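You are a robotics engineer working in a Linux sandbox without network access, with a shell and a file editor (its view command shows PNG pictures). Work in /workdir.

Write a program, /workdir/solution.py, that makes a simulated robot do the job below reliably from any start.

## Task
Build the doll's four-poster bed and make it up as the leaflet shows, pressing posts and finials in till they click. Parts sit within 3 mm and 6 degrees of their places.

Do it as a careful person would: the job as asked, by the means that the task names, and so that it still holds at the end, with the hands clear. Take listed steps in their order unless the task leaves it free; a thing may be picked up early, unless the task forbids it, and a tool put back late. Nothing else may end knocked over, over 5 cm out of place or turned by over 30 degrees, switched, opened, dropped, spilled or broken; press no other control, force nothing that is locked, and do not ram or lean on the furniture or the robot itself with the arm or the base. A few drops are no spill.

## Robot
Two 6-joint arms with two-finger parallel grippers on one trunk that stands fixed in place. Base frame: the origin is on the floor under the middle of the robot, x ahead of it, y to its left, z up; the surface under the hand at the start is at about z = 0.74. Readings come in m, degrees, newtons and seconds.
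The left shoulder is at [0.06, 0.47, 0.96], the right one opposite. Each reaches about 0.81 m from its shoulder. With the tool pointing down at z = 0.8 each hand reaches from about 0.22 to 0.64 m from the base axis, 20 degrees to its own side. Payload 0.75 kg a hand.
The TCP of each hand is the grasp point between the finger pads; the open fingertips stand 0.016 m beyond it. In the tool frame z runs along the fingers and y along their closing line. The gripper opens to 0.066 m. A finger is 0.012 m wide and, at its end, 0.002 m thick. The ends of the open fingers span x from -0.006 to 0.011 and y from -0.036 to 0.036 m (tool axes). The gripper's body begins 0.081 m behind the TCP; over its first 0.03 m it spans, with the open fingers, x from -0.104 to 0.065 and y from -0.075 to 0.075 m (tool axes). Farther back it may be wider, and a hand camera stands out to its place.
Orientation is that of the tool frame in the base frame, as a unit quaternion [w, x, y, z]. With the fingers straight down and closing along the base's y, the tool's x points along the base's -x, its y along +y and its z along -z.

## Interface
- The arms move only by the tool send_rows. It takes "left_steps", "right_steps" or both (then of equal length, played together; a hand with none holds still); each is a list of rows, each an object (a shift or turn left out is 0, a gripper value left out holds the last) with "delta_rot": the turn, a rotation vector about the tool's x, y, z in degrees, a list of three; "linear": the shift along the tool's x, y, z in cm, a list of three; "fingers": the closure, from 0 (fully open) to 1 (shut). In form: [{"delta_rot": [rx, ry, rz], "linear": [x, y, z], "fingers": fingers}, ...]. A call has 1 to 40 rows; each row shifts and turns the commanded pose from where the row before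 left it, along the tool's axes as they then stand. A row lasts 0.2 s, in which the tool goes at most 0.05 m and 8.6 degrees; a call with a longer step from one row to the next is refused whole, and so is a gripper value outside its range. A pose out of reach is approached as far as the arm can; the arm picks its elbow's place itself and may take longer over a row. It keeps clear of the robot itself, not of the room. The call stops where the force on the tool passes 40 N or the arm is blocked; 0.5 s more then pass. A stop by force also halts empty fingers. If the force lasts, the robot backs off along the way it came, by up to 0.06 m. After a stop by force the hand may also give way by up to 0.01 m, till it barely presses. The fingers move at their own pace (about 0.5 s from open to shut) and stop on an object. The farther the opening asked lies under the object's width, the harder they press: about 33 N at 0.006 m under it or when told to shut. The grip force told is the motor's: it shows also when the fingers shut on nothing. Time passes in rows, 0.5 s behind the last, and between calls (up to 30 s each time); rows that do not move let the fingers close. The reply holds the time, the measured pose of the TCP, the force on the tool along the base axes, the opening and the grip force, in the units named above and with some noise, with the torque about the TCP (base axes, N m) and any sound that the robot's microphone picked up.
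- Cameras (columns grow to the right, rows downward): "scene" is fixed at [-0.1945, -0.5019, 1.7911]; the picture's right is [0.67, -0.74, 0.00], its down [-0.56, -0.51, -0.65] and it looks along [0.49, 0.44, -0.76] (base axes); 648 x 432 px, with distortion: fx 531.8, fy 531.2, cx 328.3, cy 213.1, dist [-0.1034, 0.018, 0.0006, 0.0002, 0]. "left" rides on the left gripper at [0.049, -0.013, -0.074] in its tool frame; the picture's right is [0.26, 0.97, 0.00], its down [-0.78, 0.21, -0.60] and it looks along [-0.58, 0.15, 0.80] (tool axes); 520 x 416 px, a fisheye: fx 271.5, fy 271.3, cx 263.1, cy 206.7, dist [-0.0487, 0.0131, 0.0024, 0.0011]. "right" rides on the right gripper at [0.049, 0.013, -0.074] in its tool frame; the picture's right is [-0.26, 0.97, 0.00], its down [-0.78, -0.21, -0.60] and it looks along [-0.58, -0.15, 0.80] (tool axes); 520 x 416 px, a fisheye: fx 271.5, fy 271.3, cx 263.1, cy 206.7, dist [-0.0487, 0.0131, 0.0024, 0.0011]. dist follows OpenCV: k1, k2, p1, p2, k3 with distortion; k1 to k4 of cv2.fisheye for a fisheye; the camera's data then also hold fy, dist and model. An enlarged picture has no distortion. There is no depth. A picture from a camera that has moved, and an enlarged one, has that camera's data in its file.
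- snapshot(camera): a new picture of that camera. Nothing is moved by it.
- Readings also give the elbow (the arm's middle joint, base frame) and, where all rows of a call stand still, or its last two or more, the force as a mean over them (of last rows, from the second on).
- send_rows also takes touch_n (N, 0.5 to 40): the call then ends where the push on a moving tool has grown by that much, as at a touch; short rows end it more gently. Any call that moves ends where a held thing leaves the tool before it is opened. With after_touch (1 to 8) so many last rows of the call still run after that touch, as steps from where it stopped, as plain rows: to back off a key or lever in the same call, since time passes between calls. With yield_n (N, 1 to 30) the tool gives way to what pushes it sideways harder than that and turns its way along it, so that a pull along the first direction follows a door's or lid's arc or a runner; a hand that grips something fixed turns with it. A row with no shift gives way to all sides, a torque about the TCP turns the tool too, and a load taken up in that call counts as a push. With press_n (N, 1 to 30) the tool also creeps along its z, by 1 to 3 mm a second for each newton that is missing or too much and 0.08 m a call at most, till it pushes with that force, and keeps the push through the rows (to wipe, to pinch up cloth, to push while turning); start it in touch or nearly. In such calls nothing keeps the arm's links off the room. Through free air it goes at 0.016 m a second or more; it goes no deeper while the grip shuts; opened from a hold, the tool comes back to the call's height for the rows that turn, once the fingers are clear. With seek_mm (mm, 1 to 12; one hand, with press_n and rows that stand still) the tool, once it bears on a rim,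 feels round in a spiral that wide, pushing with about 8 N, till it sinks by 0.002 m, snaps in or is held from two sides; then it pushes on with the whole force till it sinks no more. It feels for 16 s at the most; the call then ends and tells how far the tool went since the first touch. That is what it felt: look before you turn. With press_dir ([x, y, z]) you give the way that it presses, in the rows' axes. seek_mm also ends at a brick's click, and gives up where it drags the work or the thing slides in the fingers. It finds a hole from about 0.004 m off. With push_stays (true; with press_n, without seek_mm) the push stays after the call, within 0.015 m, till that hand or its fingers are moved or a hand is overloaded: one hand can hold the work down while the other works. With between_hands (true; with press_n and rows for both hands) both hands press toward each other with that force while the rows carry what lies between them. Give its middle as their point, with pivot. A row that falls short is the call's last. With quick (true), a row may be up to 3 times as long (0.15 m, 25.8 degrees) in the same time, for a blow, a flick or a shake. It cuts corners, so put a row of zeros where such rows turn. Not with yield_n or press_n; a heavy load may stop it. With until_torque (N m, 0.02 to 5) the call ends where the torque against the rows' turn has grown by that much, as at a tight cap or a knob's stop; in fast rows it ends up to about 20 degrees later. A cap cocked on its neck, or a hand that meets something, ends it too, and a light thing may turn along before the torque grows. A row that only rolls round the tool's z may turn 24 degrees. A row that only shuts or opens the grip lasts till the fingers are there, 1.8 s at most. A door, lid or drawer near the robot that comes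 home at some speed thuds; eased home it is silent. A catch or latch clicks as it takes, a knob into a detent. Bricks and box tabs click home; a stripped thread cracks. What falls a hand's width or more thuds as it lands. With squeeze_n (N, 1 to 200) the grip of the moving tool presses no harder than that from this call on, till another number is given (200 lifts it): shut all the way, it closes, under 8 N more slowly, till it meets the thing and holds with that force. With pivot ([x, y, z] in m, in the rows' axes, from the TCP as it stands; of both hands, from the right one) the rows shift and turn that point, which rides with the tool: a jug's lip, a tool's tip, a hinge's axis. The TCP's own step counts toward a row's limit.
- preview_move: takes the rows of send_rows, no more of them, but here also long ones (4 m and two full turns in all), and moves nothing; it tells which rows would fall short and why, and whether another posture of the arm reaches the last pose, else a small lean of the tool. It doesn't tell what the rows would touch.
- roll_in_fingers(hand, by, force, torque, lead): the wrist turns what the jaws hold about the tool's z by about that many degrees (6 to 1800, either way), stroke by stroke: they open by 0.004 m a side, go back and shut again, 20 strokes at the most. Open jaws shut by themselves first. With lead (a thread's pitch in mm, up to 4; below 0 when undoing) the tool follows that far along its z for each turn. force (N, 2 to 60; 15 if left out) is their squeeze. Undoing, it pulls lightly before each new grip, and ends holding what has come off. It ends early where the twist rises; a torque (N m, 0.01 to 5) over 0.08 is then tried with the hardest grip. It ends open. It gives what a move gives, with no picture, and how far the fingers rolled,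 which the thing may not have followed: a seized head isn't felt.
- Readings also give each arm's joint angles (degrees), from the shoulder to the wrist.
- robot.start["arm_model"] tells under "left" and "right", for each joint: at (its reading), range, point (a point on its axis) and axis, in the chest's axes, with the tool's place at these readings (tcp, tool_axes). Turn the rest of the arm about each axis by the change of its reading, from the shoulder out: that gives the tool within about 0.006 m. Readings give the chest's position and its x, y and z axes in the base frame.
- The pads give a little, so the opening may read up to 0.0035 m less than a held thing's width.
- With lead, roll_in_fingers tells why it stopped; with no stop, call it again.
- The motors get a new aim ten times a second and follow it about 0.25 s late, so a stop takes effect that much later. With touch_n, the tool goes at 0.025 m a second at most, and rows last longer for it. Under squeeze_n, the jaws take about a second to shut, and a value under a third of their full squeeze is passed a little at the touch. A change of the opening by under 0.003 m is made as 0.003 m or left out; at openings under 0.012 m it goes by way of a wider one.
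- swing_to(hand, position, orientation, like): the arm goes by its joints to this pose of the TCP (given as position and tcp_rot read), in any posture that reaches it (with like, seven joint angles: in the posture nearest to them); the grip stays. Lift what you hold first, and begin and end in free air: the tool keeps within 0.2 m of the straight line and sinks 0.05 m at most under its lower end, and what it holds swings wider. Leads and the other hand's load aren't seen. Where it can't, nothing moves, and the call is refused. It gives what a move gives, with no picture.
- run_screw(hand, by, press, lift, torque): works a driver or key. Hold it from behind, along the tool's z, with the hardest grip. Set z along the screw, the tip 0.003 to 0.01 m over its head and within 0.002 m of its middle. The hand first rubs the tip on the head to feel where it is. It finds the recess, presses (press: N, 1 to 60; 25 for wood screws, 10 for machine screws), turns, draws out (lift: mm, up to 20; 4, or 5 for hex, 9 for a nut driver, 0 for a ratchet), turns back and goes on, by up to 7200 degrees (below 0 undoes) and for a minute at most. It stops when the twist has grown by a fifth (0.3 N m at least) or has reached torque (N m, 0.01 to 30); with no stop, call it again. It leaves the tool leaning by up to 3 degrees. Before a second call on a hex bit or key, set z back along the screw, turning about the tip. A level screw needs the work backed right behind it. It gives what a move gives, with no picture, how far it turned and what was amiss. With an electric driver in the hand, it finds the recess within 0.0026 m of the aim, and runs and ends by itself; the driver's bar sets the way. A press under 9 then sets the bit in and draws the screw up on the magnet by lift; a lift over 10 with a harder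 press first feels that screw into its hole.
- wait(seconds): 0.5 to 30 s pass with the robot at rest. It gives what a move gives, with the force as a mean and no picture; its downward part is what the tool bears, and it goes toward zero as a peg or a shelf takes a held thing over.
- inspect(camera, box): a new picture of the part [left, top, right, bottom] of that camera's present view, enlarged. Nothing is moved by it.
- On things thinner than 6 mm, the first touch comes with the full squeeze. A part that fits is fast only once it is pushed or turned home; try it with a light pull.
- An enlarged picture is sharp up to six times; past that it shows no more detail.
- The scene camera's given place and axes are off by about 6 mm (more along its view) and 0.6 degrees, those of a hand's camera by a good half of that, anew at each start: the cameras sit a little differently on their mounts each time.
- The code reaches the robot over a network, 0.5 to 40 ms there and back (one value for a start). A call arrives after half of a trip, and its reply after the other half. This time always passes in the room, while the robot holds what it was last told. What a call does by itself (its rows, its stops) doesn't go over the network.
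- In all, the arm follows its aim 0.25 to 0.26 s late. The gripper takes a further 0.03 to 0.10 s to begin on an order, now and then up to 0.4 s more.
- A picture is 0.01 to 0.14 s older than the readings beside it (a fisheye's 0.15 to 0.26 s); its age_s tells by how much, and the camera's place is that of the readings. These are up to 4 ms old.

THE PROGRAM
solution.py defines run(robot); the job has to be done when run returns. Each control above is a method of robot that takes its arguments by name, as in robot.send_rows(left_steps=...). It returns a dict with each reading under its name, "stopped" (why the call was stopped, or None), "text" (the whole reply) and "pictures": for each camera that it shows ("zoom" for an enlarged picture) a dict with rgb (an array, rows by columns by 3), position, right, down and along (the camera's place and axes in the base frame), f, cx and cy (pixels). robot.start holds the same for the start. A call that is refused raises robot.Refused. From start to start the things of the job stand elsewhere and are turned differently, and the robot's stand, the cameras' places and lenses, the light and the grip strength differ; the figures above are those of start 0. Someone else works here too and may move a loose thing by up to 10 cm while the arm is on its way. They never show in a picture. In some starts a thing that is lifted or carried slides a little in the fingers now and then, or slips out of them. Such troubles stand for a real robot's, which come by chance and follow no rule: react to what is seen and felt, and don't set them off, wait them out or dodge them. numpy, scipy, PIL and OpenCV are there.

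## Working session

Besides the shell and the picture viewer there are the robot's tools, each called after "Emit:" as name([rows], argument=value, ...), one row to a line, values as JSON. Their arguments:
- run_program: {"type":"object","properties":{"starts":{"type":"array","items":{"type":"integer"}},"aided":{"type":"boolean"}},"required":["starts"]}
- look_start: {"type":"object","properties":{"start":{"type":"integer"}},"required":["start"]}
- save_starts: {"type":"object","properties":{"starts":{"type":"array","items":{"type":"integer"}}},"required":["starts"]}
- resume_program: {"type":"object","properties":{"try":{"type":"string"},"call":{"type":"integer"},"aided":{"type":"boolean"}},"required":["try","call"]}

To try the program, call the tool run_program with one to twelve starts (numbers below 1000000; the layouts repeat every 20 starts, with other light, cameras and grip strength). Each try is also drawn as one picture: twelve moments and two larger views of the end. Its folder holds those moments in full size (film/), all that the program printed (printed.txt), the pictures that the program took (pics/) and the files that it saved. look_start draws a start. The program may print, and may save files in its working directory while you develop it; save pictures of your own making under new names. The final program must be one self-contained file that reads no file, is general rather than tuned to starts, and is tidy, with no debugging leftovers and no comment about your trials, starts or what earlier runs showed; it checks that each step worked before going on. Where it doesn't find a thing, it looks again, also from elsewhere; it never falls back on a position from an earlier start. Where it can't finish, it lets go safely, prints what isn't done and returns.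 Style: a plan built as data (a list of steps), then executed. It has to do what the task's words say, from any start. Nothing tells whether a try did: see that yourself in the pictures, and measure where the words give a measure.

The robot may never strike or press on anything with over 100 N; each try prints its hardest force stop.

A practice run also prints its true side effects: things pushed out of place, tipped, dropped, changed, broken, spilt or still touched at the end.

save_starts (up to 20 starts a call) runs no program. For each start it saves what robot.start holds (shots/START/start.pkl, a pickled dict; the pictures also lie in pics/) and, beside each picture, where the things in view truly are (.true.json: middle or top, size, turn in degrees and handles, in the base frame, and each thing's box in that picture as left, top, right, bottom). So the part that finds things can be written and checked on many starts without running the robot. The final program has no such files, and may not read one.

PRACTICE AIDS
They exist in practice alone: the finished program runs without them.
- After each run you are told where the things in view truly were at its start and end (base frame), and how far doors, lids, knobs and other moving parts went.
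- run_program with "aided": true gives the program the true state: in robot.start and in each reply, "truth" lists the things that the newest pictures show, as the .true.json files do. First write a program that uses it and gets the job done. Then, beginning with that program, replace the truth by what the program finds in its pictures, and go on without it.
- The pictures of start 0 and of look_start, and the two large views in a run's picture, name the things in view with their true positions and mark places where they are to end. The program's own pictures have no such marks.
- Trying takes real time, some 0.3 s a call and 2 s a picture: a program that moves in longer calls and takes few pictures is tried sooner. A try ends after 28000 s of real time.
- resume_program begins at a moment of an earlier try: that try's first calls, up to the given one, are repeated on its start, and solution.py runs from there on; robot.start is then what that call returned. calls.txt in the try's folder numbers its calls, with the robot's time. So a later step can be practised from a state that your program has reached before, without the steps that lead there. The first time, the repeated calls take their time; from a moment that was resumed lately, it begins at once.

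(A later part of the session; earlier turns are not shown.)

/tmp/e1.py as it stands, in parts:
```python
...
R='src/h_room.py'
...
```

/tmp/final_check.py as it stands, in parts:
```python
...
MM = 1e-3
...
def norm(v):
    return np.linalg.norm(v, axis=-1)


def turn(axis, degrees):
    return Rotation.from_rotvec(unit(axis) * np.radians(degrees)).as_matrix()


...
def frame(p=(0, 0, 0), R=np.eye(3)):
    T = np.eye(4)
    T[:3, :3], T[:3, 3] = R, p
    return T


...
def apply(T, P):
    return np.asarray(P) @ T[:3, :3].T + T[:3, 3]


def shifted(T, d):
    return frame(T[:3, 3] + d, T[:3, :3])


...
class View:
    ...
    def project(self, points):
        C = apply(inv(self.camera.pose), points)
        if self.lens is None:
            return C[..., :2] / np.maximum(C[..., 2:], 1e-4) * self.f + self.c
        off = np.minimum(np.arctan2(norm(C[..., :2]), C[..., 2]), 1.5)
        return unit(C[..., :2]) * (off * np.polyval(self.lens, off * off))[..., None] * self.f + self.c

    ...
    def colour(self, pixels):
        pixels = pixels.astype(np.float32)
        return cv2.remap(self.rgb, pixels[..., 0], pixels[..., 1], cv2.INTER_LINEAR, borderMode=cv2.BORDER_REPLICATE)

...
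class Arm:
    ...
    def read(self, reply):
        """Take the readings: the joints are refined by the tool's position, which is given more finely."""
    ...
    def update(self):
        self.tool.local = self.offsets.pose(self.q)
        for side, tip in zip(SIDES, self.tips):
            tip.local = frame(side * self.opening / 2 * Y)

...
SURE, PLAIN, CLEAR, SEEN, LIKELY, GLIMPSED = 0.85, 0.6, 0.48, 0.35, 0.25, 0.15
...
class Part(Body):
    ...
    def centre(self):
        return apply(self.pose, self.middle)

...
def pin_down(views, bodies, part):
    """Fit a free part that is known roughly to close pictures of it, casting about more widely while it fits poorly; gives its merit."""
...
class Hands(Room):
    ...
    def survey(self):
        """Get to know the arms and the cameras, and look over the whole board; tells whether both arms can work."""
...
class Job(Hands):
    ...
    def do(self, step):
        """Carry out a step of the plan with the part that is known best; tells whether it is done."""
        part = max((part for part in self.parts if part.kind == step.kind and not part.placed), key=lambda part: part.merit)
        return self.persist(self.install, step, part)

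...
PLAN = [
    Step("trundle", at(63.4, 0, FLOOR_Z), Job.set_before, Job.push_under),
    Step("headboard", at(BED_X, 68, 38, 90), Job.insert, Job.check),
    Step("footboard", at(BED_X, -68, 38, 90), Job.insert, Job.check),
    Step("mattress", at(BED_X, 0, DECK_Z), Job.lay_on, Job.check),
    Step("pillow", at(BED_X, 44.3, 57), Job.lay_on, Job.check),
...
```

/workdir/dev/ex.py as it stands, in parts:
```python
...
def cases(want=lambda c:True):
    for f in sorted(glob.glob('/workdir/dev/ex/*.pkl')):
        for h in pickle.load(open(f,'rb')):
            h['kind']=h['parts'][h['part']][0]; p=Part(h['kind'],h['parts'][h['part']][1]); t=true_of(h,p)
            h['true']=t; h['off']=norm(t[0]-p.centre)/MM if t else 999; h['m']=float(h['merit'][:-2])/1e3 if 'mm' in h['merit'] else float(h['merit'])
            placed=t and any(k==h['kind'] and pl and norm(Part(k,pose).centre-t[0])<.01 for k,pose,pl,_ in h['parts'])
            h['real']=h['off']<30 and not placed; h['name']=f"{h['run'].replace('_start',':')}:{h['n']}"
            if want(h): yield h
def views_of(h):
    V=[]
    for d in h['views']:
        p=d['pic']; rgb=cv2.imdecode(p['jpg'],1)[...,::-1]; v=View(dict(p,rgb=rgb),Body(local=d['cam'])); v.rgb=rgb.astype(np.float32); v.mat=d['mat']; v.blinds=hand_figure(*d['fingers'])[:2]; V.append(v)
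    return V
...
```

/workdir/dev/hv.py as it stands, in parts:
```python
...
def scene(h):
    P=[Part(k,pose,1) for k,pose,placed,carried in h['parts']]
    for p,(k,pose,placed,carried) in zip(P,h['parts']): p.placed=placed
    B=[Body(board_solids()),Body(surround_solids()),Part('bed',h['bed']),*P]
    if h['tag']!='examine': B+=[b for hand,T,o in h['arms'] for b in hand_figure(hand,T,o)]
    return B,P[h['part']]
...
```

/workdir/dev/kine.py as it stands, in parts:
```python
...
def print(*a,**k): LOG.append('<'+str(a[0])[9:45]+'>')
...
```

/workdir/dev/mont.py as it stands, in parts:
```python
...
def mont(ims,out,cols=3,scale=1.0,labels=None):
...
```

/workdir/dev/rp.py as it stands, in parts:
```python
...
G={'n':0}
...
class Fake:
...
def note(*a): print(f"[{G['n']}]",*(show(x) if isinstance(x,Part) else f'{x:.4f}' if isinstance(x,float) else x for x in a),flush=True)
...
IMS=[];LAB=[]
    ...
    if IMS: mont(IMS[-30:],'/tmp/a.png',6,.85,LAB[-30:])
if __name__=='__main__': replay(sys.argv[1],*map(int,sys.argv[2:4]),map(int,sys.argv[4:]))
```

View /tmp/a.png

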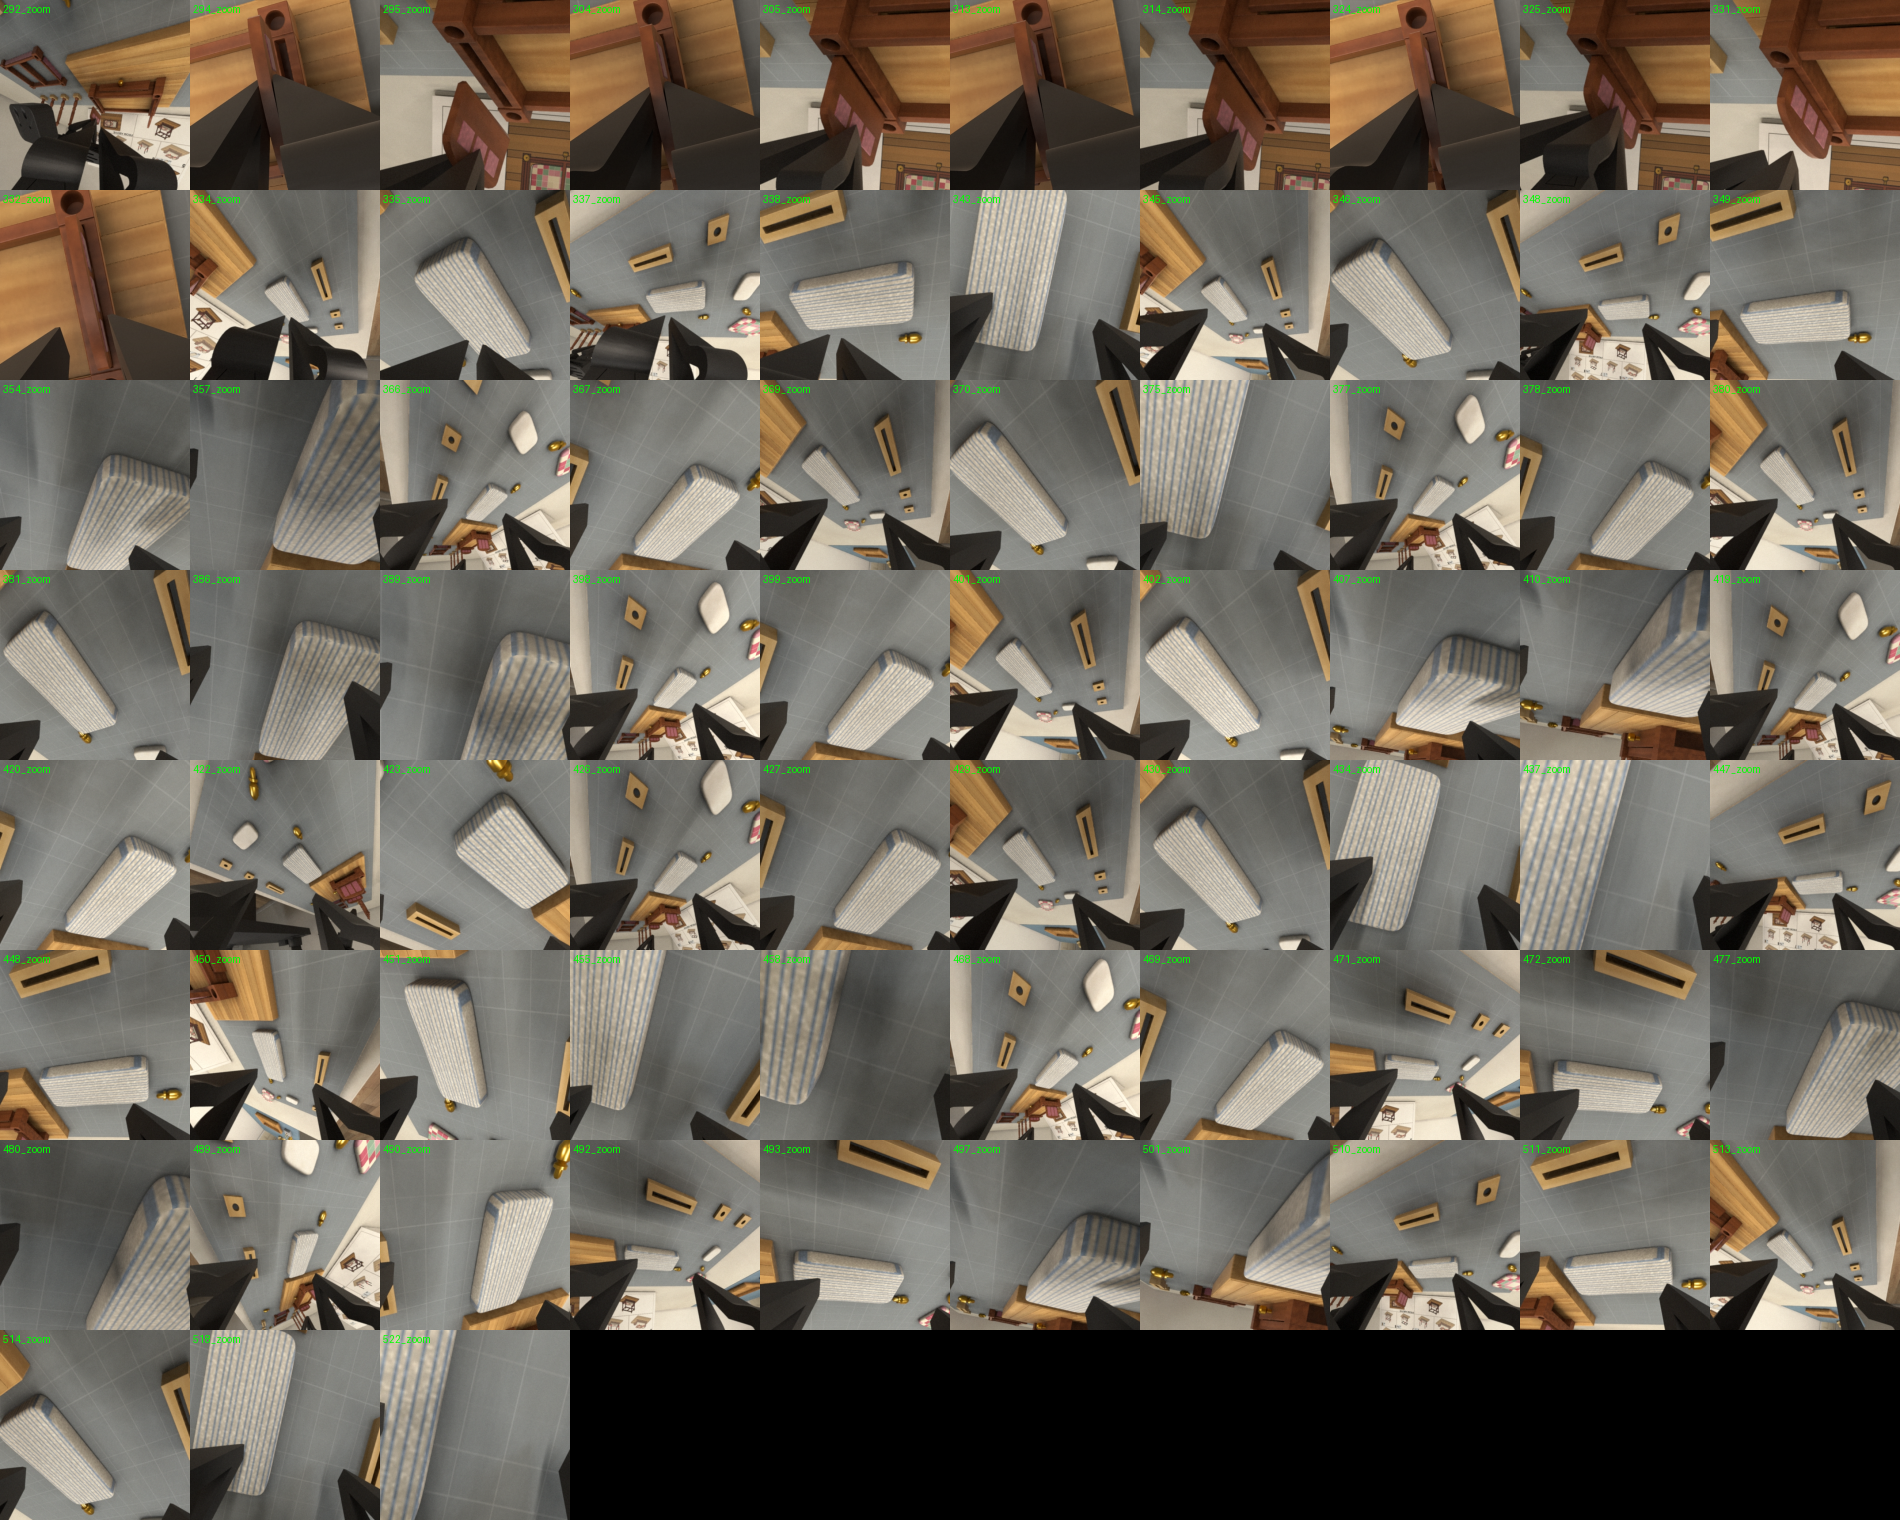

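```bash
cd /workdir; export OMP_NUM_THREADS=1 OPENBLAS_NUM_THREADS=1; cat > /tmp/m153.py <<'E'
import sys
sys.argv=['x']
src=open('/workdir/dev/rp.py').read().replace("if __name__=='__main__':","if 0:")
exec(src)
G.update(last=int(os.environ.get('LAST',381)),fail=[357]); G['from']=334; R=G['R']=Job(Fake('038_start153'))
try:
    R.survey(); note('survey',*R.parts[6:])
    for step in PLAN[:3]:
        p=[p for p in R.parts if p.kind==step.kind][0]; p.local,p.parent,p.placed=step.place,R.bed,True
    R.robot.files=[f for f in R.robot.files if int(os.path.basename(f).split('_')[0])>=334]
    for a in R.arms: a.opening=.01; a.update()
    R.do(PLAN[3])
except End: pass
mont(IMS[-30:],'/tmp/a.png',6,.85,LAB[-30:])
E
python3 /tmp/m153.py 2>&1 | grep -v "moved" | tail -40 | cut -c1-220
```

```text
[334]    locate ['[0.1 0.3 1.1] [-0.1  0.  -0.2]'] bed [-0.1  0.1  0. ] [0. 0. 0.] {'boar': (295, 338), 'bed': (119, 138), 'head': (2, 9), 'foot': (0, 0), 'trun': (4, 5)}
[337]    locate ['[-2.4  1.5 -1.3] [0.1 0.  0. ]'] bed [-0.2  0.   0. ] [ 0.  0. -0.] {'boar': (192, 201), 'bed': (71, 92), 'head': (0, 0), 'foot': (0, 0), 'trun': (9, 17)}
[338] examined 0.6502 mattress@[-28.9 205.6   9.1] yaw-0.1 tilt0.0
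[338] plan left 1.4121 False 30 30
[343]    locate ['[0.9 0.4 0.4] [-0.  -0.1  0.1]'] bed [-0.2  0.   0. ] [ 0.  0. -0.] {'boar': (70, 80), 'bed': (0, 0), 'head': (0, 0), 'foot': (0, 0), 'trun': (0, 0), 'matt': (51, 382)}
[343] seen 0.1316 mattress@[-28.9 205.6   9. ] yaw179.9 tilt0.0
Trouble: the mattress is not where it was.
[343] TROUBLE the mattress is not where it was
[345]    locate ['[-0.5 -0.7  1.4] [-0.1 -0.1 -0.1]'] bed [-0.5 -0.6  0. ] [ 0.   0.  -0.2] {'boar': (345, 395), 'bed': (108, 138), 'head': (2, 6), 'foot': (0, 0), 'trun': (2, 5)}
[348]    locate ['[-0.4  0.3 -0.5] [ 0.1  0.  -0. ]'] bed [-0.5 -0.7  0. ] [ 0.   0.  -0.3] {'boar': (156, 159), 'bed': (122, 145), 'head': (13, 30), 'foot': (0, 0), 'trun': (2, 2)}
[349] examined 0.4330 mattress@[-33.9 205.6   9.1] yaw-179.9 tilt0.0
[349] plan left 1.2814 False 30 30
[354]    locate ['[-0.2  0.2 -0.5] [0.  0.1 0.1]'] bed [-0.5 -0.7  0. ] [ 0.   0.  -0.3] {'boar': (0, 0), 'bed': (1, 12), 'head': (0, 0), 'foot': (0, 0), 'trun': (0, 0), 'matt': (126, 398)}
[354] seen 0.3121 mattress@[-33.9 205.6   9.1] yaw0.0 tilt0.0
[357]    locate ['[ 0.5  0.6 -1.7] [ 0.  -0.  -0.1]'] bed [-0.4 -0.7  0. ] [ 0.   0.  -0.3] {'boar': (0, 0), 'bed': (12, 64), 'head': (0, 0), 'foot': (0, 0), 'trun': (0, 0), 'matt': (291, 395)}
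[357] seen 0.7050 mattress@[-34.5 205.4   9.7] yaw0.1 tilt0.2
[357] settle [ 0. -0. -0.] [-0.  0. -0.]
Trouble: (given) settle.
[357] TROUBLE (given) settle
[366]    locate ['[-0.8  0.3  0.2] [-0.1  0.1  0. ]'] bed [-0.8 -0.7 -0. ] [ 0.   0.  -0.2] {'boar': (130, 175), 'bed': (167, 205), 'head': (21, 22), 'foot': (7, 7), 'trun': (14, 16)}
[369]    locate ['[ 0.3 -0.4  1.3] [-0.1 -0.1 -0.1]'] bed [-0.8 -0.8 -0. ] [ 0.   0.  -0.3] {'boar': (333, 379), 'bed': (53, 70), 'head': (0, 0), 'foot': (0, 0), 'trun': (0, 0)}
[370] examined 0.4504 mattress@[-32.7 199.3  11.1] yaw0.9 tilt3.5
[370] plan left 2.0153 False 20 20
[375]    locate ['[1.9 0.7 0.8] [-0.1 -0.2  0.3]'] bed [-0.8 -0.8 -0. ] [ 0.   0.  -0.3] {'boar': (7, 22), 'bed': (0, 0), 'head': (0, 0), 'foot': (0, 0), 'trun': (0, 0), 'matt': (176, 311)}
[375] seen 0.5564 mattress@[-33.3 199.3  11.5] yaw-179.8 tilt3.6
[377]    locate ['[-0.8  0.2  0.1] [ 0.   0.2 -0. ]'] bed [-0.8 -0.9 -0. ] [ 0.   0.  -0.3] {'boar': (162, 185), 'bed': (169, 216), 'head': (21, 21), 'foot': (6, 6), 'trun': (12, 19), 'matt': (65, 193)}
[377] seen 0.3304 mattress@[-33.6 199.2  11.2] yaw-179.8 tilt3.6
[377] settle [-0. -0. -0.] [ 0. -0. -0.]
[377] gripped 0.0000 0.0545 0.0560
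[378]    locate ['[-0.1  0.  -0.2] [ 0.  0. -0.]'] bed [-0.8 -0.9 -0. ] [ 0.   0.  -0.3] {'boar': (63, 65), 'bed': (0, 0), 'head': (0, 0), 'foot': (0, 0), 'trun': (0, 0), 'matt': (16, 122)}
[378] in hand 0.2027 mattress@[-74.  244.5 112.5] yaw16.7 tilt77.3 bed@[53.2 -1.1 25. ] yaw-0.3 tilt0.0
Trouble: the mattress does not show well in the fingers.
[378] TROUBLE the mattress does not show well in the fingers
[380]    locate ['[ 0.  -0.3  0.8] [ 0.  -0.1 -0.1]'] bed [-0.5 -1.  -0. ] [ 0.   0.  -0.3] {'boar': (269, 292), 'bed': (36, 48), 'head': (0, 0), 'foot': (0, 0), 'trun': (0, 0), 'matt': (39, 273)}
[380] in hand 0.1769 mattress@[-69.8 177.9 104.4] yaw134.7 tilt45.7 bed@[53.5 -1.3 25. ] yaw-0.3 tilt0.0
Trouble: the left arm cannot reach there.
[380] TROUBLE the left arm cannot reach there
[381]    locate ['[0.4 0.2 0.3] [-0.1  0.   0. ]'] bed [-0.7 -0.6 -0. ] [ 0.  -0.  -0.3] {'boar': (26, 40), 'bed': (11, 13), 'head': (0, 0), 'foot': (0, 0), 'trun': (0, 0), 'matt': (20, 266)}
[381] in hand 0.1369 mattress@[-68.5 179.9 113.7] yaw135.2 tilt34.9 bed@[53.3 -0.9 25. ] yaw-0.3 tilt0.0
[381] brought [0. 0. 0.] [-0. -0.  0.] 
```

```bash
cd /workdir; cat src/d_vision.py; cat /tmp/t10.py; cat dev/ex.py
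```

```text
# ---------------------------------------------------------------- pictures
# Mean and spread of log(R/G), log(G/B) and log brightness of each material, taken against the mat's.
COLOURS = {
    "mat": ((0.0, 0.0, -0.05), (0.04, 0.045, 0.3)),
    "table": ((0.09, 0.09, 0.4), (0.05, 0.06, 0.3)),
    "pine": ((0.30, 0.50, -0.15), (0.07, 0.13, 0.5)),
    "mahogany": ((0.56, 0.45, -0.8), (0.13, 0.17, 0.5)),
    "panel": ((0.52, 0.3, -0.7), (0.14, 0.3, 0.5)),
    "hole": ((0.45, 0.4, -1.8), (0.25, 0.3, 0.55)),
    "brass": ((0.32, 1.0, -0.5), (0.11, 0.33, 0.6)),
    "black": ((0.08, 0.08, -1.5), (0.11, 0.13, 0.5)),
    "ticking": ((0.04, 0.04, 0.2), (0.07, 0.07, 0.35)),
    "band": ((0.0, 0.0, -0.3), (0.14, 0.15, 0.6)),
    "linen": ((0.09, 0.07, 0.45), (0.05, 0.06, 0.25)),
    "patchwork": ((0.08, 0.1, 0.35), (0.11, 0.08, 0.3)),
    "rose": ((0.58, -0.03, 0.1), (0.11, 0.08, 0.35)),
}
# Hues hold in any light and shade. The coloured ones begin at these angles in the plane of the first two tones.
GREY, PINK, RED, TAN, YELLOW = range(5)
HUE_ANGLES = (-40, 12, 47, 66, 100)
HUES = {"pine": [TAN], "mahogany": [RED], "panel": [RED, PINK], "brass": [YELLOW], "rose": [PINK], "patchwork": [GREY, PINK, RED],
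        **dict.fromkeys(("hole", "brink", ""), [GREY, RED, TAN]),
        **dict.fromkeys(("mat", "table", "black", "ticking", "band", "linen"), [GREY])}


def tones(rgb):
    logs = np.log(np.asarray(rgb, np.float32) + 6)
    return np.stack([logs[..., 0] - logs[..., 1], logs[..., 1] - logs[..., 2], logs.mean(-1)], -1)


def likeness(tone, material, shade=0):
    """From 0 to 1: how much a tone looks like the material, which may lie in so deep a shade."""
    mean, spread = COLOURS[material]
    off = tone - mean
    dimmed = np.clip(-off[..., 2:], 0, shade)
    return 1 / (1 + ((((off + dimmed * Z) / spread / (1 + 0.6 * dimmed)) ** 2).sum(-1) / 7) ** 3)


def explained(hue, material):
    """Where these hues suit these materials."""
    return np.any([(material == name) & np.isin(hue, hues) for name, hues in HUES.items()], 0)


class View:
    """A picture. Its camera's pose on the board is that of the body `camera`."""

    def __init__(self, picture, camera):
        self.camera = camera
        self.rgb = cv2.GaussianBlur(picture["rgb"].astype(np.float32), (0, 0), 0.7)
        self.size = np.array(self.rgb.shape[1::-1])
        self.f = np.array([picture["f"], picture.get("fy", picture["f"])])
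        self.c = np.array([picture["cx"], picture["cy"]])
        self.lens = [*picture["dist"][::-1], 1] if picture.get("model") == "fisheye" else None
        self.mat, self.blinds = None, []

    def reduced(self, factor):
        view = copy.copy(self)
        view.size = np.round(self.size * min(factor, 1)).astype(int)
        view.rgb = cv2.resize(self.rgb, view.size.tolist(), interpolation=cv2.INTER_AREA)
        view.f, view.c = self.f * view.size / self.size, (self.c + 0.5) * view.size / self.size - 0.5
        return view

    def held_still(self, blinds=()):
        """The same picture, with its camera and these bodies, which hide part of it, fixed as they are known now."""
        view = copy.copy(self)
        view.camera, view.blinds = Body(local=self.camera.pose), [Body(body.solids, body.pose) for body in blinds]
        return view

    @property
    def origin(self):
        return self.camera.pose[:3, 3]

    def project(self, points):
        C = apply(inv(self.camera.pose), points)
        if self.lens is None:
            return C[..., :2] / np.maximum(C[..., 2:], 1e-4) * self.f + self.c
        off = np.minimum(np.arctan2(norm(C[..., :2]), C[..., 2]), 1.5)
        return unit(C[..., :2]) * (off * np.polyval(self.lens, off * off))[..., None] * self.f + self.c

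    def rays(self, pixels):
        x = (pixels - self.c) / self.f
        off = np.arctan(norm(x))
        for _ in range(0 if self.lens is None else 6):
            off = norm(x) / np.polyval(self.lens, off * off)
        return np.c_[unit(x) * np.sin(off)[:, None], np.cos(off)] @ self.camera.pose[:3, :3].T

    def shows(self, pixels, margin=4):
        inside = (pixels > margin).all(-1) & (pixels < self.size - 1 - margin).all(-1)
        return inside if self.lens is None else inside & (norm(pixels - self.c) < self.f[0] - margin)

    def colour(self, pixels):
        pixels = pixels.astype(np.float32)
        return cv2.remap(self.rgb, pixels[..., 0], pixels[..., 1], cv2.INTER_LINEAR, borderMode=cv2.BORDER_REPLICATE)

    def tone(self, rgb):
        """Tones against the mat's; a white that the camera has clipped gets back its tint."""
        tone = tones(rgb) - self.mat
        clipped = np.clip((rgb.max(-1) - 240) / 14, 0, 1) * np.clip((rgb.min(-1) - 190) / 30, 0, 1)
        tone[..., :2] += clipped[..., None] * np.maximum(0.06 - tone[..., :2], 0)
        return tone

    def hue(self, rgb):
        """The hues of these colours; pine that the camera has clipped only seems yellow."""
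        x, y = np.moveaxis(self.tone(rgb)[..., :2] - 0.02, -1, 0)
        hue = np.digitize(np.degrees(np.arctan2(y, x)), HUE_ANGLES) % 5 * (np.hypot(x, y) > 0.22)
        return np.where(rgb[..., 0] > 245, np.minimum(hue, TAN), hue)

    def balance(self, bodies, known=None):
        """Take the mat's tone from the picture; `known` is its tone in this camera's earlier ones."""
        grid = np.stack(np.meshgrid(*[np.linspace(5, s - 6, 48) for s in self.size]), -1).reshape(-1, 2)
        grid = grid[self.shows(grid)]
        tone = tones(self.colour(grid[None])[0])
        material = cast(bodies, self.origin, self.rays(grid))[1]
        if known is None:
            greys = tone[(material == "mat") & (tone[:, 2] > 4) & (norm(tone[:, :2]) < 0.25)]
            if len(greys) >= 20:
                bluest = greys[np.argsort(greys[:, :2].sum(1))[:len(greys) // 2]]
                self.mat = np.median(bluest, 0)
            return
        levels = []
        for name, offset in (("mat", 0), ("pine", -0.05)):
            mean, spread = COLOURS[name]
            fits = (material == name) & (norm((tone - known - mean)[:, :2] / spread[:2]) < 1.5) & (tone[:, 2] > 3.9)
            levels = np.r_[levels, tone[fits, 2] - offset]
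        self.mat = np.r_[known[:2], np.median(levels) if len(levels) >= 20 else known[2]]


def outline(view, bodies, fitted, spacing):
    """Points on the edges of the fitted bodies that this view should show, and what lies on their two sides."""
    origin, found = view.origin, []
    for number, body in enumerate(bodies):
        if body not in fitted:
            continue
        local = apply(inv(body.pose), origin)
        for solid in body.solids:
            facing = np.einsum("esk,ek->es", solid.sides, local - solid.ends[:, 0]) > 0
            crease = facing.all(1) & ((solid.sides[:, 0] * solid.sides[:, 1]).sum(1) < 0.5)
            ends = apply(body.pose, solid.ends[(facing[:, 0] != facing[:, 1]) | crease])
            along = ends[:, 1] - ends[:, 0]
            sight = ends.mean(1) - origin
            counts = norm(np.cross(along, unit(sight))) / norm(sight) * view.f[0] / spacing + 1e-9
            marks = np.arange(0.5, counts.sum())
            i = np.searchsorted(np.cumsum(counts), marks)
            share = (np.cumsum(counts)[i] - marks) / counts[i]
            found.append(np.c_[ends[i, 1] - share[:, None] * along[i], unit(along[i]), np.full(len(i), number)])
    found = np.concatenate(found)
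    found = found[view.shows(view.project(found[:, :3]), 6)]
    points, pixels = found[:, :3], view.project(found[:, :3])
    normals = unit(view.project(points + 1e-4 * found[:, 3:6]) - pixels)[:, ::-1] * [1, -1]
    probes = np.concatenate([pixels + k * normals for k in (-2, 2, -0.1, 0.1)])
    depth, material, face, _ = (a.reshape(4, len(points), *a.shape[1:]) for a in cast(bodies + view.blinds, origin, view.rays(probes)))
    beyond = depth[2:] - norm(points - origin)
    good = (beyond.min(0) > -2 * MM) & (np.abs(beyond).min(0) < 2 * MM) & (material[:2] == material[2:]).all(0)
    for a, b in ((0, 1), (2, 3)):
        good &= (material[a] != material[b]) | ((face[a] * face[b]).sum(1) < 0.5)
    return points[good], pixels[good], normals[good], material[:2, good], found[good, 6].astype(int)


def find_edges(view, pixels, normals, materials, reach):
    """How far along its normal each edge lies in the picture, and how sure that is (0 to 1)."""
    steps = np.arange(-reach - 2.5, reach + 2.6, 0.5)
    line = pixels[:, None] + steps[:, None] * normals[:, None]
    along = (normals[:, ::-1] * [1, -1])[:, None]
    profile = np.mean([view.colour(line + k * along) for k in (-1.5, 0, 1.5)], 0)
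    slope = norm(profile[:, 2:] - profile[:, :-2])
    tone = view.tone(profile)
    match = np.ones((2, *tone.shape[:2]))
    for side, name in itertools.product((0, 1), set(materials.ravel()) & set(COLOURS)):
        rows = materials[side] == name
        match[side, rows] = likeness(tone[rows], name, 0.8)
    before, after = match[0, :, :-10], match[1, :, 10:]
    plain = np.isin(materials, ("", "mat", "table", "brink"))[:, :, None]
    agree = np.maximum(before, 0.25 * plain[0]) * np.maximum(after, 0.25 * plain[1])
    agree *= view.shows(line[:, 5:-5], 3)
    for side, shift in ((0, slice(None, -10)), (1, slice(10, None))):
        expected = np.isin(materials[side], ("black", "hole", "mahogany", "panel"))[:, None]
        agree *= np.where(expected, 1, 1 - 0.6 * likeness(tone[:, shift], "black"))
    left, middle, right = slope[:, 3:-5], slope[:, 4:-4], slope[:, 5:-3]
    sure = agree * ((middle > left) & (middle >= right)) * middle ** 2 / (middle ** 2 + 60)
    best = (sure * np.sqrt(middle) * np.exp(-(steps[5:-5] / reach) ** 2)).argmax(1)
    a, b, c, sure = (v[np.arange(len(best)), best] for v in (left, middle, right, sure))
    sure = sure * np.where(materials[0] == materials[1], 0.4, 1)
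    return steps[5:-5][best] + np.clip(0.25 * (a - c) / np.minimum(a - 2 * b + c, -1e-6), -0.5, 0.5), sure


def edge_shifts(view, points, pixels, normals):
    """How fast each edge moves along its normal in the picture as its point moves along the three axes."""
    return np.stack([((view.project(points + 1e-5 * axis) - pixels) * normals).sum(1) for axis in np.eye(3)], 1) * 1e5


def fit(views, bodies, fitted, unknowns, reaches):
    """Move the unknown poses till the fitted bodies' edges lie on those in the pictures.

    unknowns maps a body to the covariance of its present pose; reaches are the search widths in
    degrees, round by round. Gives each unknown's new covariance, and for each fitted body the
    number of its edge points that were found and that were looked for.
    """
    nodes = list(unknowns)
    prior = {node: node.local for node in nodes}
    stiffness = block_diag(*(np.linalg.inv(unknowns[node]) for node in nodes))
    for width in np.radians(reaches):
        found = [np.zeros((0, len(stiffness) + 4))]
        for view in (view.reduced(7 / (width * view.f[0])) for view in views):
            reach = max(width * view.f[0], 2.5)
            points, pixels, normals, materials, owner = outline(view, bodies, fitted, 4)
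            if not len(points):
                continue
            offset, sure = find_edges(view, pixels, normals, materials, reach)
            push = edge_shifts(view, points, pixels, normals)
            columns = [offset, sure, owner, np.full(len(points), reach)]
            for node in nodes:
                moves = np.array([body.rides_on(node) for body in bodies])[owner] - 1.0 * view.camera.rides_on(node)
                axes = node.parent.pose[:3, :3] if node.parent else np.eye(3)
                columns.append(moves[:, None] * np.c_[push @ axes, np.cross(points - node.pose[:3, 3], push) @ axes])
            found.append(np.column_stack(columns))
        found = np.concatenate(found)
        (offsets, weights, owners, reach), rows = found[:, :4].T, found[:, 4:]
        pull = stiffness @ np.concatenate([gap(node.local, prior[node]) for node in nodes])
        step = np.zeros(len(pull))
        for share in np.geomspace(0.7, 0.2, 5):
            scale = np.maximum(share * reach, 0.7)
            weight = weights / (1 + ((offsets - rows @ step) / scale) ** 2) ** 2 / (1 + scale ** 2) / 2
            information = rows.T @ (rows * weight[:, None]) + stiffness
            step = np.linalg.solve(information, rows.T @ (weight * offsets) + pull)
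        for k, node in enumerate(nodes):
            node.local = nudged(node.local, step[6 * k:6 * k + 6])
    hits = (np.abs(offsets - rows @ step) < np.maximum(0.35 * reach, 1.2)) & (weights > 0.12)
    counts = {body: (int(hits[owners == n].sum()), int((owners == n).sum()))
              for n, body in enumerate(bodies) if body in fitted}
    covariance = np.linalg.inv(information)
    return {node: covariance[6 * k:6 * k + 6, 6 * k:6 * k + 6] for k, node in enumerate(nodes)}, counts
exec(open('/workdir/dev/ex.py').read().replace("__name__=='__main__'","0"))
k=int(sys.argv[1])
for i,h in enumerate(cases(lambda h:h['kind'] not in SOFT and ((h['real'] and (h['off']>2.5 or h['m']<.6)) or (not h['real'] and h['m']>.2)))):
    if i%2!=k: continue
    B,p=scene(h); V=views_of(h); t=time.time()
    m=pin_down(V,B,p)
    print(h['name'],h['kind'][:5],'REAL' if h['real'] else 'phan','was',round(h['m'],2),round(h['off'],1),'now',round(m,2),round(norm(p.centre-h['true'][0])/MM,1) if h['true'] else '',round(angle(p.pose[:3,2],Z)),h['true'][2] if h['true'] else '','t',round(time.time()-t),flush=True)
# offline: the rebuilt examine cases
exec(open('/workdir/dev/hv.py').read())
def cases(want=lambda c:True):
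    for f in sorted(glob.glob('/workdir/dev/ex/*.pkl')):
        for h in pickle.load(open(f,'rb')):
            h['kind']=h['parts'][h['part']][0]; p=Part(h['kind'],h['parts'][h['part']][1]); t=true_of(h,p)
            h['true']=t; h['off']=norm(t[0]-p.centre)/MM if t else 999; h['m']=float(h['merit'][:-2])/1e3 if 'mm' in h['merit'] else float(h['merit'])
            placed=t and any(k==h['kind'] and pl and norm(Part(k,pose).centre-t[0])<.01 for k,pose,pl,_ in h['parts'])
            h['real']=h['off']<30 and not placed; h['name']=f"{h['run'].replace('_start',':')}:{h['n']}"
            if want(h): yield h
def views_of(h):
    V=[]
    for d in h['views']:
        p=d['pic']; rgb=cv2.imdecode(p['jpg'],1)[...,::-1]; v=View(dict(p,rgb=rgb),Body(local=d['cam'])); v.rgb=rgb.astype(np.float32); v.mat=d['mat']; v.blinds=hand_figure(*d['fingers'])[:2]; V.append(v)
    return V
if __name__=='__main__':
    import collections
    C=collections.Counter()
    for h in cases():
        C[h['kind'],h['real']]+=1
        if h['real'] and (h['m']<.55 or h['off']>2.5): print(h['name'],h['kind'],h['m'],round(h['off'],1),(h['true'][0]*1e3).round(),h['true'][1:])
    print(C); print('phantoms over .3',[(h['name'],h['kind'][:4],h['m']) for h in cases(lambda h:not h['real'] and h['m']>.3)])
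```

```bash
cd /workdir; export OMP_NUM_THREADS=1 OPENBLAS_NUM_THREADS=1; cat dev/hv.py; python3 dev/ex.py 2>&1 | tail -2 | cut -c1-900; cat src/b_solid.py | sed -n 1,139p
```

```text
# offline: harvested fits as (record, views, bodies, part)
exec(open('/workdir/dev/env.py').read())
from scipy.spatial.transform import Rotation
def load_harvest(run):
    f=open(f'/workdir/runs/{run}/harvest.pkl','rb'); H=[]
    while True:
        try: x=pickle.load(f); H+=x if isinstance(x,list) else [x]
        except EOFError: return H
def harvested(run,want):
    L=calls(run)
    H=load_harvest(run)
    for h in H:
        if h['part'] is None or not want(h['tag'],h['parts'][h['part']][0]): continue
        V=[]
        for d in h['views']:
            v=View(next(iter(L[d['call']][2]['pictures'].values())),Body(local=d['cam'])); v.mat=d['mat']; V.append(v)
            if h['tag']=='examine':
                hand=L[d['call']][1]['camera']; i=HANDS.index(hand); k=d['call']
                while hand+'_width' not in L[k][2]: k-=1
                mount=[inv(x['arms'][i][1])@w['cam'] for x in H for w in x['views'] if w['hand']==[hand]][0]
                v.blinds=hand_figure(hand,d['cam']@inv(mount),L[k][2][hand+'_width'])[:2]
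        h['run']=run; h['O']=truth(int(run.split('start')[1]))[1]; yield h,V
def scene(h):
    P=[Part(k,pose,1) for k,pose,placed,carried in h['parts']]
    for p,(k,pose,placed,carried) in zip(P,h['parts']): p.placed=placed
    B=[Body(board_solids()),Body(surround_solids()),Part('bed',h['bed']),*P]
    if h['tag']!='examine': B+=[b for hand,T,o in h['arms'] for b in hand_figure(hand,T,o)]
    return B,P[h['part']]
def true_of(h,part):
    L=[t for t in h['truth'] or [] if KIND.get(t['name'])==part.kind]
    if not L: return None
    t=min(L,key=lambda t:norm(np.array(t['centre'])-h['O']-part.centre)); return np.array(t['centre'])-h['O'],t['yaw']+90,t['tilt']
Counter({('footboard', True): 119, ('finial', True): 84, ('finial', np.False_): 49, ('trundle', True): 30, ('footboard', np.False_): 30, ('mattress', True): 29, ('post', True): 29, ('quilt', True): 28, ('pillow', True): 27, ('canopy', True): 19, ('pillow', np.False_): 19, ('headboard', np.False_): 19, ('post', np.False_): 11, ('mattress', np.False_): 6, ('headboard', True): 4, ('trundle', np.False_): 2})
phantoms over .3 [('035:108:329', 'pill', 0.31), ('035:108:385', 'pill', 0.34), ('035:108:393', 'pill', 0.42), ('035:108:404', 'pill', 0.43), ('035:108:423', 'pill', 0.44), ('035:108:445', 'pill', 0.45), ('035:108:462', 'pill', 0.55), ('035:108:483', 'pill', 0.6), ('035:108:502', 'pill', 0.48), ('035:108:521', 'pill', 0.58), ('035:108:527', 'pill', 0.56), ('035:108:534', 'pill', 0.65), ('036:120:909', 'fini', 0.31), ('036:124:163', 'head', 0.32), ('036:124:236', 'head', 0.37), ('036:124:242', 'head', 0.39), ('036:124:248', 'head', 0.48), ('036:124:254', 'head', 0.41), ('036:124:260', 'head', 0.48), ('036:124:266', 'head', 0.37), ('036:124:272', 'head', 0.48), ('036:124:278', 'head', 0.48), ('036:124:284', 'head',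 0.4), ('036:133:243', 'foot', 0.41), ('036:133:249', 'foot', 0.51), ('036:133:255', 'foot', 0.36), ('036:133:261', 'foot', 0.47), ('036:133:267', 'foot', 0.33), ('036:133:318', 


# ---------------------------------------------------------------- solids and bodies
class Solid:
    """A convex piece of one material, given by its corner points in mm."""

    def __init__(self, points, material):
        self.material = material
        self.points = np.asarray(points, float) * MM
        hull = ConvexHull(self.points)
        planes = hull.equations
        self.planes = planes[np.unique(planes.round(6) + 0.0, axis=0, return_index=True)[1]]
        face, corner = np.nonzero(hull.neighbors > np.arange(len(planes))[:, None])
        sides = np.stack([planes[face, :3], planes[hull.neighbors[face, corner], :3]], 1)
        ends = np.stack([hull.simplices[face, (corner + 1) % 3], hull.simplices[face, (corner + 2) % 3]], 1)
        real = (sides[:, 0] * sides[:, 1]).sum(1) < 0.9999
        self.ends, self.sides = self.points[ends[real]], sides[real]
        self.centre = (self.points.min(0) + self.points.max(0)) / 2
        self.half, self.radius = self.points.max(0) - self.centre, norm(self.points - self.centre).max()

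    def wire(self):
        """Points along the edges."""
        return thinned(np.concatenate([np.linspace(a, b, int(norm(b - a) / 0.003) + 2) for a, b in self.ends]), 1.5 * MM)

    def heights(self, points):
        """How far each point lies outside each face."""
        return points @ self.planes[:, :3].T + self.planes[:, 3]

    def hit(self, origin, rays):
        """Where rays from origin enter the solid (inf if they miss), and the normal there."""
        slope = rays @ self.planes[:, :3].T
        slope[np.abs(slope) < 1e-9] = 1e-9
        t = -(self.planes[:, :3] @ origin + self.planes[:, 3]) / slope
        enter = np.where(slope < 0, t, -np.inf)
        face = enter.argmax(1)
        t_in = enter[np.arange(len(rays)), face]
        inside = (t_in < np.where(slope > 0, t, np.inf).min(1)) & (t_in > 0)
        return np.where(inside, t_in, np.inf), self.planes[face, :3]


def box(x, y, z, material):
    return Solid(list(itertools.product(x, y, z)), material)


def about(middle, half):
    return middle - half, middle + half


def ring(radius, z, at=(0, 0), n=24):
    a = np.arange(n) * 2 * np.pi / n
    return np.c_[at[0] + radius * np.cos(a), at[1] + radius * np.sin(a), np.full(n, z)]


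def bore(at, z, radius):
    """The dark mouth of a round hole."""
    return Solid(np.r_[ring(radius, z, at), ring(radius, z + 0.02, at)], "hole")


def turned(material, *pieces):
    """A body of revolution about z, from convex pieces of its (z, radius) outline."""
    return [Solid(np.concatenate([ring(r, z) for z, r in piece]), material) for piece in pieces]


def cushion(size, corner, edge, material, side_material=None):
    """A box with rounded upright corners and rounded upper and lower edges; its sides may be of other stuff."""
    def layers(*degrees):
        points = []
        for a, b in itertools.product(np.radians(np.arange(0, 91, 22.5)), np.radians(degrees)):
            r = corner - edge + edge * np.cos(b)
            z = edge * (1 + np.sin(b)) + (size[2] - 2 * edge) * (b > 0)
            points += [[u * (size[0] / 2 - corner + r * np.cos(a)), v * (size[1] / 2 - corner + r * np.sin(a)), z]
                       for u in (-1, 1) for v in (-1, 1)]
        return points

    if side_material:
        return [Solid(layers(30, 60, 90), material), Solid(layers(-90, -60, -30, 0, 1e-6, 30), side_material)]
    return [Solid(layers(-90, -60, -30, 0, 1e-6, 30, 60, 90), material)]


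class Body:
    """Solids that move together. `local` is their pose on the parent, or on the board if there is none."""

    def __init__(self, solids=(), local=np.eye(4), parent=None):
        self.solids, self.local, self.parent = solids, local, parent

    @property
    def pose(self):
        return self.parent.pose @ self.local if self.parent else self.local

    def rides_on(self, other):
        return self is other or bool(self.parent and self.parent.rides_on(other))


def cast(bodies, origin, rays):
    """For each ray: the distance to the first solid, its material and normal, and its body's number."""
    depth, normal = np.full(len(rays), np.inf), np.zeros((len(rays), 3))
    material, owner = np.full(len(rays), "", "U10"), np.full(len(rays), -1)
    for number, body in enumerate(bodies):
        R = body.pose[:3, :3]
        o, d = apply(inv(body.pose), origin), rays @ R
        centres = np.array([s.centre for s in body.solids]) - o
        radii = np.array([s.radius for s in body.solids])
        near = (centres ** 2).sum(1)[:, None] - (centres @ d.T) ** 2 < radii[:, None] ** 2
        for solid, row in zip(body.solids, near):
            i = np.flatnonzero(row)
            if len(i):
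                t, n = solid.hit(o, d[i])
                first = t < depth[i]
                i = i[first]
                depth[i], normal[i], material[i], owner[i] = t[first], n[first] @ R.T, solid.material, number
    return depth, material, normal, owner


class Obstacles:
    """Bodies as they stand now, made ready for testing others against them."""

    def __init__(self, bodies):
        self.pieces = [(solid, pose) for body in bodies for pose in [body.pose] for solid in body.solids if solid.material != "hole"]
        poses = np.array([pose for _, pose in self.pieces]).reshape(-1, 4, 4)
        centres, halves = (np.reshape([getattr(solid, name) for solid, _ in self.pieces], (-1, 3, 1)) for name in ("centre", "half"))
        self.centres = (poses[:, :3, :3] @ centres)[..., 0] + poses[:, :3, 3]
        self.halves = (np.abs(poses[:, :3, :3]) @ halves)[..., 0]

    def clearance(self, bodies, enough, least=-np.inf):
        """How far the bodies keep from these, up to `enough`; the search ends once it is under `least`."""
        other, result = Obstacles(bodies), enough
        apart = (np.abs(other.centres[:, None] - self.centres) - other.halves[:, None] - self.halves).max(-1)
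        for i, j in sorted(zip(*np.nonzero(apart < enough)), key=apart.__getitem__):
            (a, A), (b, B) = other.pieces[i], self.pieces[j]
            D = inv(B) @ A
            if b.heights(apply(D, a.points)).min(0).max() < result > a.heights(apply(inv(D), b.points)).min(0).max():
                result = min(result, b.heights(apply(D, a.wire)).max(1).min(), a.heights(apply(inv(D), b.wire)).max(1).min())
                if result < least:
                    break
        return result

    def clear(self, bodies, margin):
        return self.clearance(bodies, margin, margin) >= margin
```

```bash
cd /workdir; export OMP_NUM_THREADS=1 OPENBLAS_NUM_THREADS=1; cat > /tmp/st.py <<'E'
exec(open('/workdir/dev/ex.py').read().replace("__name__=='__main__'","0"))
def ripples(view, part):
    low, high = part.corners.min(0) + 6 * MM, part.corners.max(0) - 6 * MM
    top = np.stack(np.meshgrid(np.arange(low[0], high[0], MM / 2), np.arange(low[1], high[1], MM / 2), high[2] + 6 * MM), -1)[:, :, 0]
    tone = view.tone(view.colour(view.project(apply(part.pose, top)))).astype(np.float32)
    return norm(cv2.GaussianBlur(tone, (0, 0), 1) - cv2.GaussianBlur(tone, (0, 0), 3))
for h in cases(lambda h:h['kind']=='mattress' and h['real']):
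    B,p=scene(h); V=views_of(h); P=p.pose; out=[]
    for s in (0,15,30,60):
        p.local=P@frame(s*MM*X)
        r=[cv2.medianBlur(ripples(v,p),5) for v in V]
        r=[ndimage.median_filter(x,11) for x in r]
        out.append(' '.join(f'{np.percentile(x,q)*1e3:3.0f}' for x in r for q in (20,50)))
    print(h['name'].ljust(12),round(h['m'],2),round(h['off'],1),' | '.join(out))
E
python3 /tmp/st.py
```

```text
035:100:191  0.75 0.5  39  43  37  43 |  37  42  36  44 |   5  38  16  41 |   2   3   3   5
035:104:225  0.69 1.8  39  43  36  41 |  35  41  23  36 |   7  33   5  14 |   5   8   3   5
035:107:210  0.55 1.3  33  38  36  41 |  26  34  26  36 |   4  14   5  17 |   3   5   4   5
035:108:228  0.64 0.7  11  18   7  13 |  13  22   6  12 |   6  16   5   9 |   4   5   6   9
035:108:256  0.62 1.4  13  19   2   4 |  16  22   2   6 |   9  23   3   7 |   3   5   4   7
035:108:281  0.7 0.6  13  25   3   5 |  18  30   3   6 |   8  27   3   9 |   6  11   5  27
035:111:196  0.85 0.5  43  48  41  45 |  33  46  43  48 |   4  18  10  40 |   2   4   3   7
035:112:227  0.71 1.5  38  42  39  46 |  29  38  29  39 |   3  14   4  15 |   1   2   2   4
035:114:266  0.68 2.0  36  42  40  45 |  37  44  41  46 |  22  44  21  45 |   2   3   3   3
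035:114:394  0.29 24.2   4  10   7  37 |   4  11   7  37 |   3   9   6  33 |   2   4   2  28
035:114:400  0.41 29.0  41  57   6  52 |  14  44   6  53 |   5  17   5  52 |   2   4   5  15
035:114:419  0.71 0.5  29  34  48  53 |  24  32  41  53 |   4  17   5  30 |   2   3   3   4
035:114:445  0.79 0.6  36  41  41  46 |  32  40  37  45 |  16  35  17  38 |  11  16  12  17
035:114:481  0.87 0.5  39  43  43  48 |  34  42  39  48 |   5  31   9  35 |   4  10   4   8
036:120:226  0.59 0.6  29  32  41  46 |  28  33  42  48 |   6  28   7  42 |   2   5   3   5
036:124:344  0.69 1.5  40  45  40  45 |  24  39  27  40 |   5  17   5  19 |   4   5   3   5
036:125:260  0.71 0.2  38  43  36  42 |  41  48  19  37 |  15  45   3  15 |   3   5   2   3
036:125:286  0.66 0.7  34  39  37  44 |  31  38  39  49 |  19  35  11  45 |  11  16   9  12
036:126:199  0.66 1.6  29  34  28  32 |  24  31  21  28 |   6  26   5  15 |   4   9   3   5
036:127:205  0.7 0.3  41  45  39  44 |  42  49  30  40 |   9  47   4  19 |   3   6   2   4
036:128:326  0.72 0.9  38  43  34  40 |  32  42  38  44 |   5  16  11  44 |   3   6   5   7
036:130:248  0.65 1.1  33  38  33  42 |  27  34  35  45 |   7  30   8  37 |   5   9   5   7
036:133:364  0.68 1.3  40  45  39  44 |  30  41  27  40 |   6  23   7  29 |   5   6   5   7
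036:133:388  0.61 0.3  48  52  36  41 |  46  54  35  41 |  15  48  23  35 |  10  17  12  21
036:134:213  0.69 1.0  42  47  40  47 |  15  42  11  47 |   2  31   4  20 |   0   2   2   4
036:135:273  0.79 0.2  43  47  40  44 |  43  49  26  41 |   8  45   5  17 |   2   4   3   5
036:136:191  0.64 0.4  46  51  43  47 |  45  52  34  43 |   7  32   8  36 |   5   6   4   7
036:138:328  0.77 0.2  22  34  31  34 |  26  37  31  37 |   7  27  11  34 |   4   5   4   6
036:138:354  0.65 1.2  40  45  35  39 |  39  47  32  39 |  15  43  17  37 |  10  16  13  20
```

```bash
cd /workdir; export OMP_NUM_THREADS=1 OPENBLAS_NUM_THREADS=1; cat > /tmp/t11.py <<'E'
# false acceptance after a shift
exec(open('/workdir/dev/ex.py').read().replace("__name__=='__main__'","0"))
import collections
k=int(sys.argv[1]); kinds=sys.argv[3:]; N=int(sys.argv[2]); C=collections.Counter(); R=collections.defaultdict(list)
for i,h in enumerate(cases(lambda h:h['kind'] in kinds and h['real'] and h['off']<2.5 and h['m']>.5)):
    B,p=scene(h)
    if p.centre[2]>.012 or i%2!=k: continue
    C[h['kind']]+=1
    if C[h['kind']]>N: continue
    V=views_of(h); P=p.pose; c=p.centre; rng=np.random.default_rng(i)
    for d in (15,28,45):
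        a=rng.uniform(0,360); p.local=shifted(P,turn(Z,a)@X*d*MM); t=time.time()
        m=pin_down(V,B,p); off=norm(p.centre-c)/MM
        R[h['kind']].append(('ok' if off<4 else 'WRONG' if m>SEEN else 'lost',d,round(m,2),round(off),round(time.time()-t)))
for kind,L in R.items(): print(kind,dict(collections.Counter(x[0] for x in L)),[x[1:4] for x in L if x[0]=='WRONG'],'t',np.mean([x[-1] for x in L]).round(1),flush=True)
E
for k in 0 1; do timeout 560 python3 /tmp/t11.py $k 5 mattress quilt pillow trundle canopy > /tmp/o$k 2>&1 & done; wait; cat /tmp/o0 /tmp/o1
```

```text
trundle {'lost': 14, 'ok': 1} [] t 8.6
pillow {'lost': 13, 'ok': 1, 'WRONG': 1} [(45, np.float64(0.6), 45)] t 1.8
canopy {'ok': 7, 'lost': 8} [] t 9.9
mattress {'WRONG': 12, 'lost': 3} [(15, np.float64(0.63), 15), (45, np.float64(0.57), 42), (15, np.float64(0.52), 14), (28, np.float64(0.46), 23), (45, np.float64(0.51), 42), (15, np.float64(0.47), 9), (28, np.float64(0.62), 18), (45, np.float64(0.57), 50), (15, np.float64(0.81), 11), (28, np.float64(0.63), 20), (15, np.float64(0.61), 13), (28, np.float64(0.46), 33)] t 3.9
quilt {'lost': 14, 'ok': 1} [] t 5.6
mattress {'WRONG': 15} [(15, np.float64(0.56), 11), (28, np.float64(0.64), 22), (45, np.float64(0.43), 50), (15, np.float64(0.59), 16), (28, np.float64(0.58), 24), (45, np.float64(0.5), 44), (15, np.float64(0.6), 11), (28, np.float64(0.4), 29), (45, np.float64(0.39), 45), (15, np.float64(0.69), 6), (28, np.float64(0.58), 24), (45, np.float64(0.44), 38), (15, np.float64(0.55), 18), (28, np.float64(0.45), 34), (45, np.float64(0.43), 42)] t 3.9
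quilt {'ok': 2, 'lost': 12, 'WRONG': 1} [(45, np.float64(0.36), 51)] t 4.9
canopy {'ok': 6, 'lost': 9} [] t 10.9
trundle {'lost': 11, 'ok': 4} [] t 8.6
pillow {'lost': 14, 'WRONG': 1} [(15, np.float64(0.38), 5)] t 2.4
```

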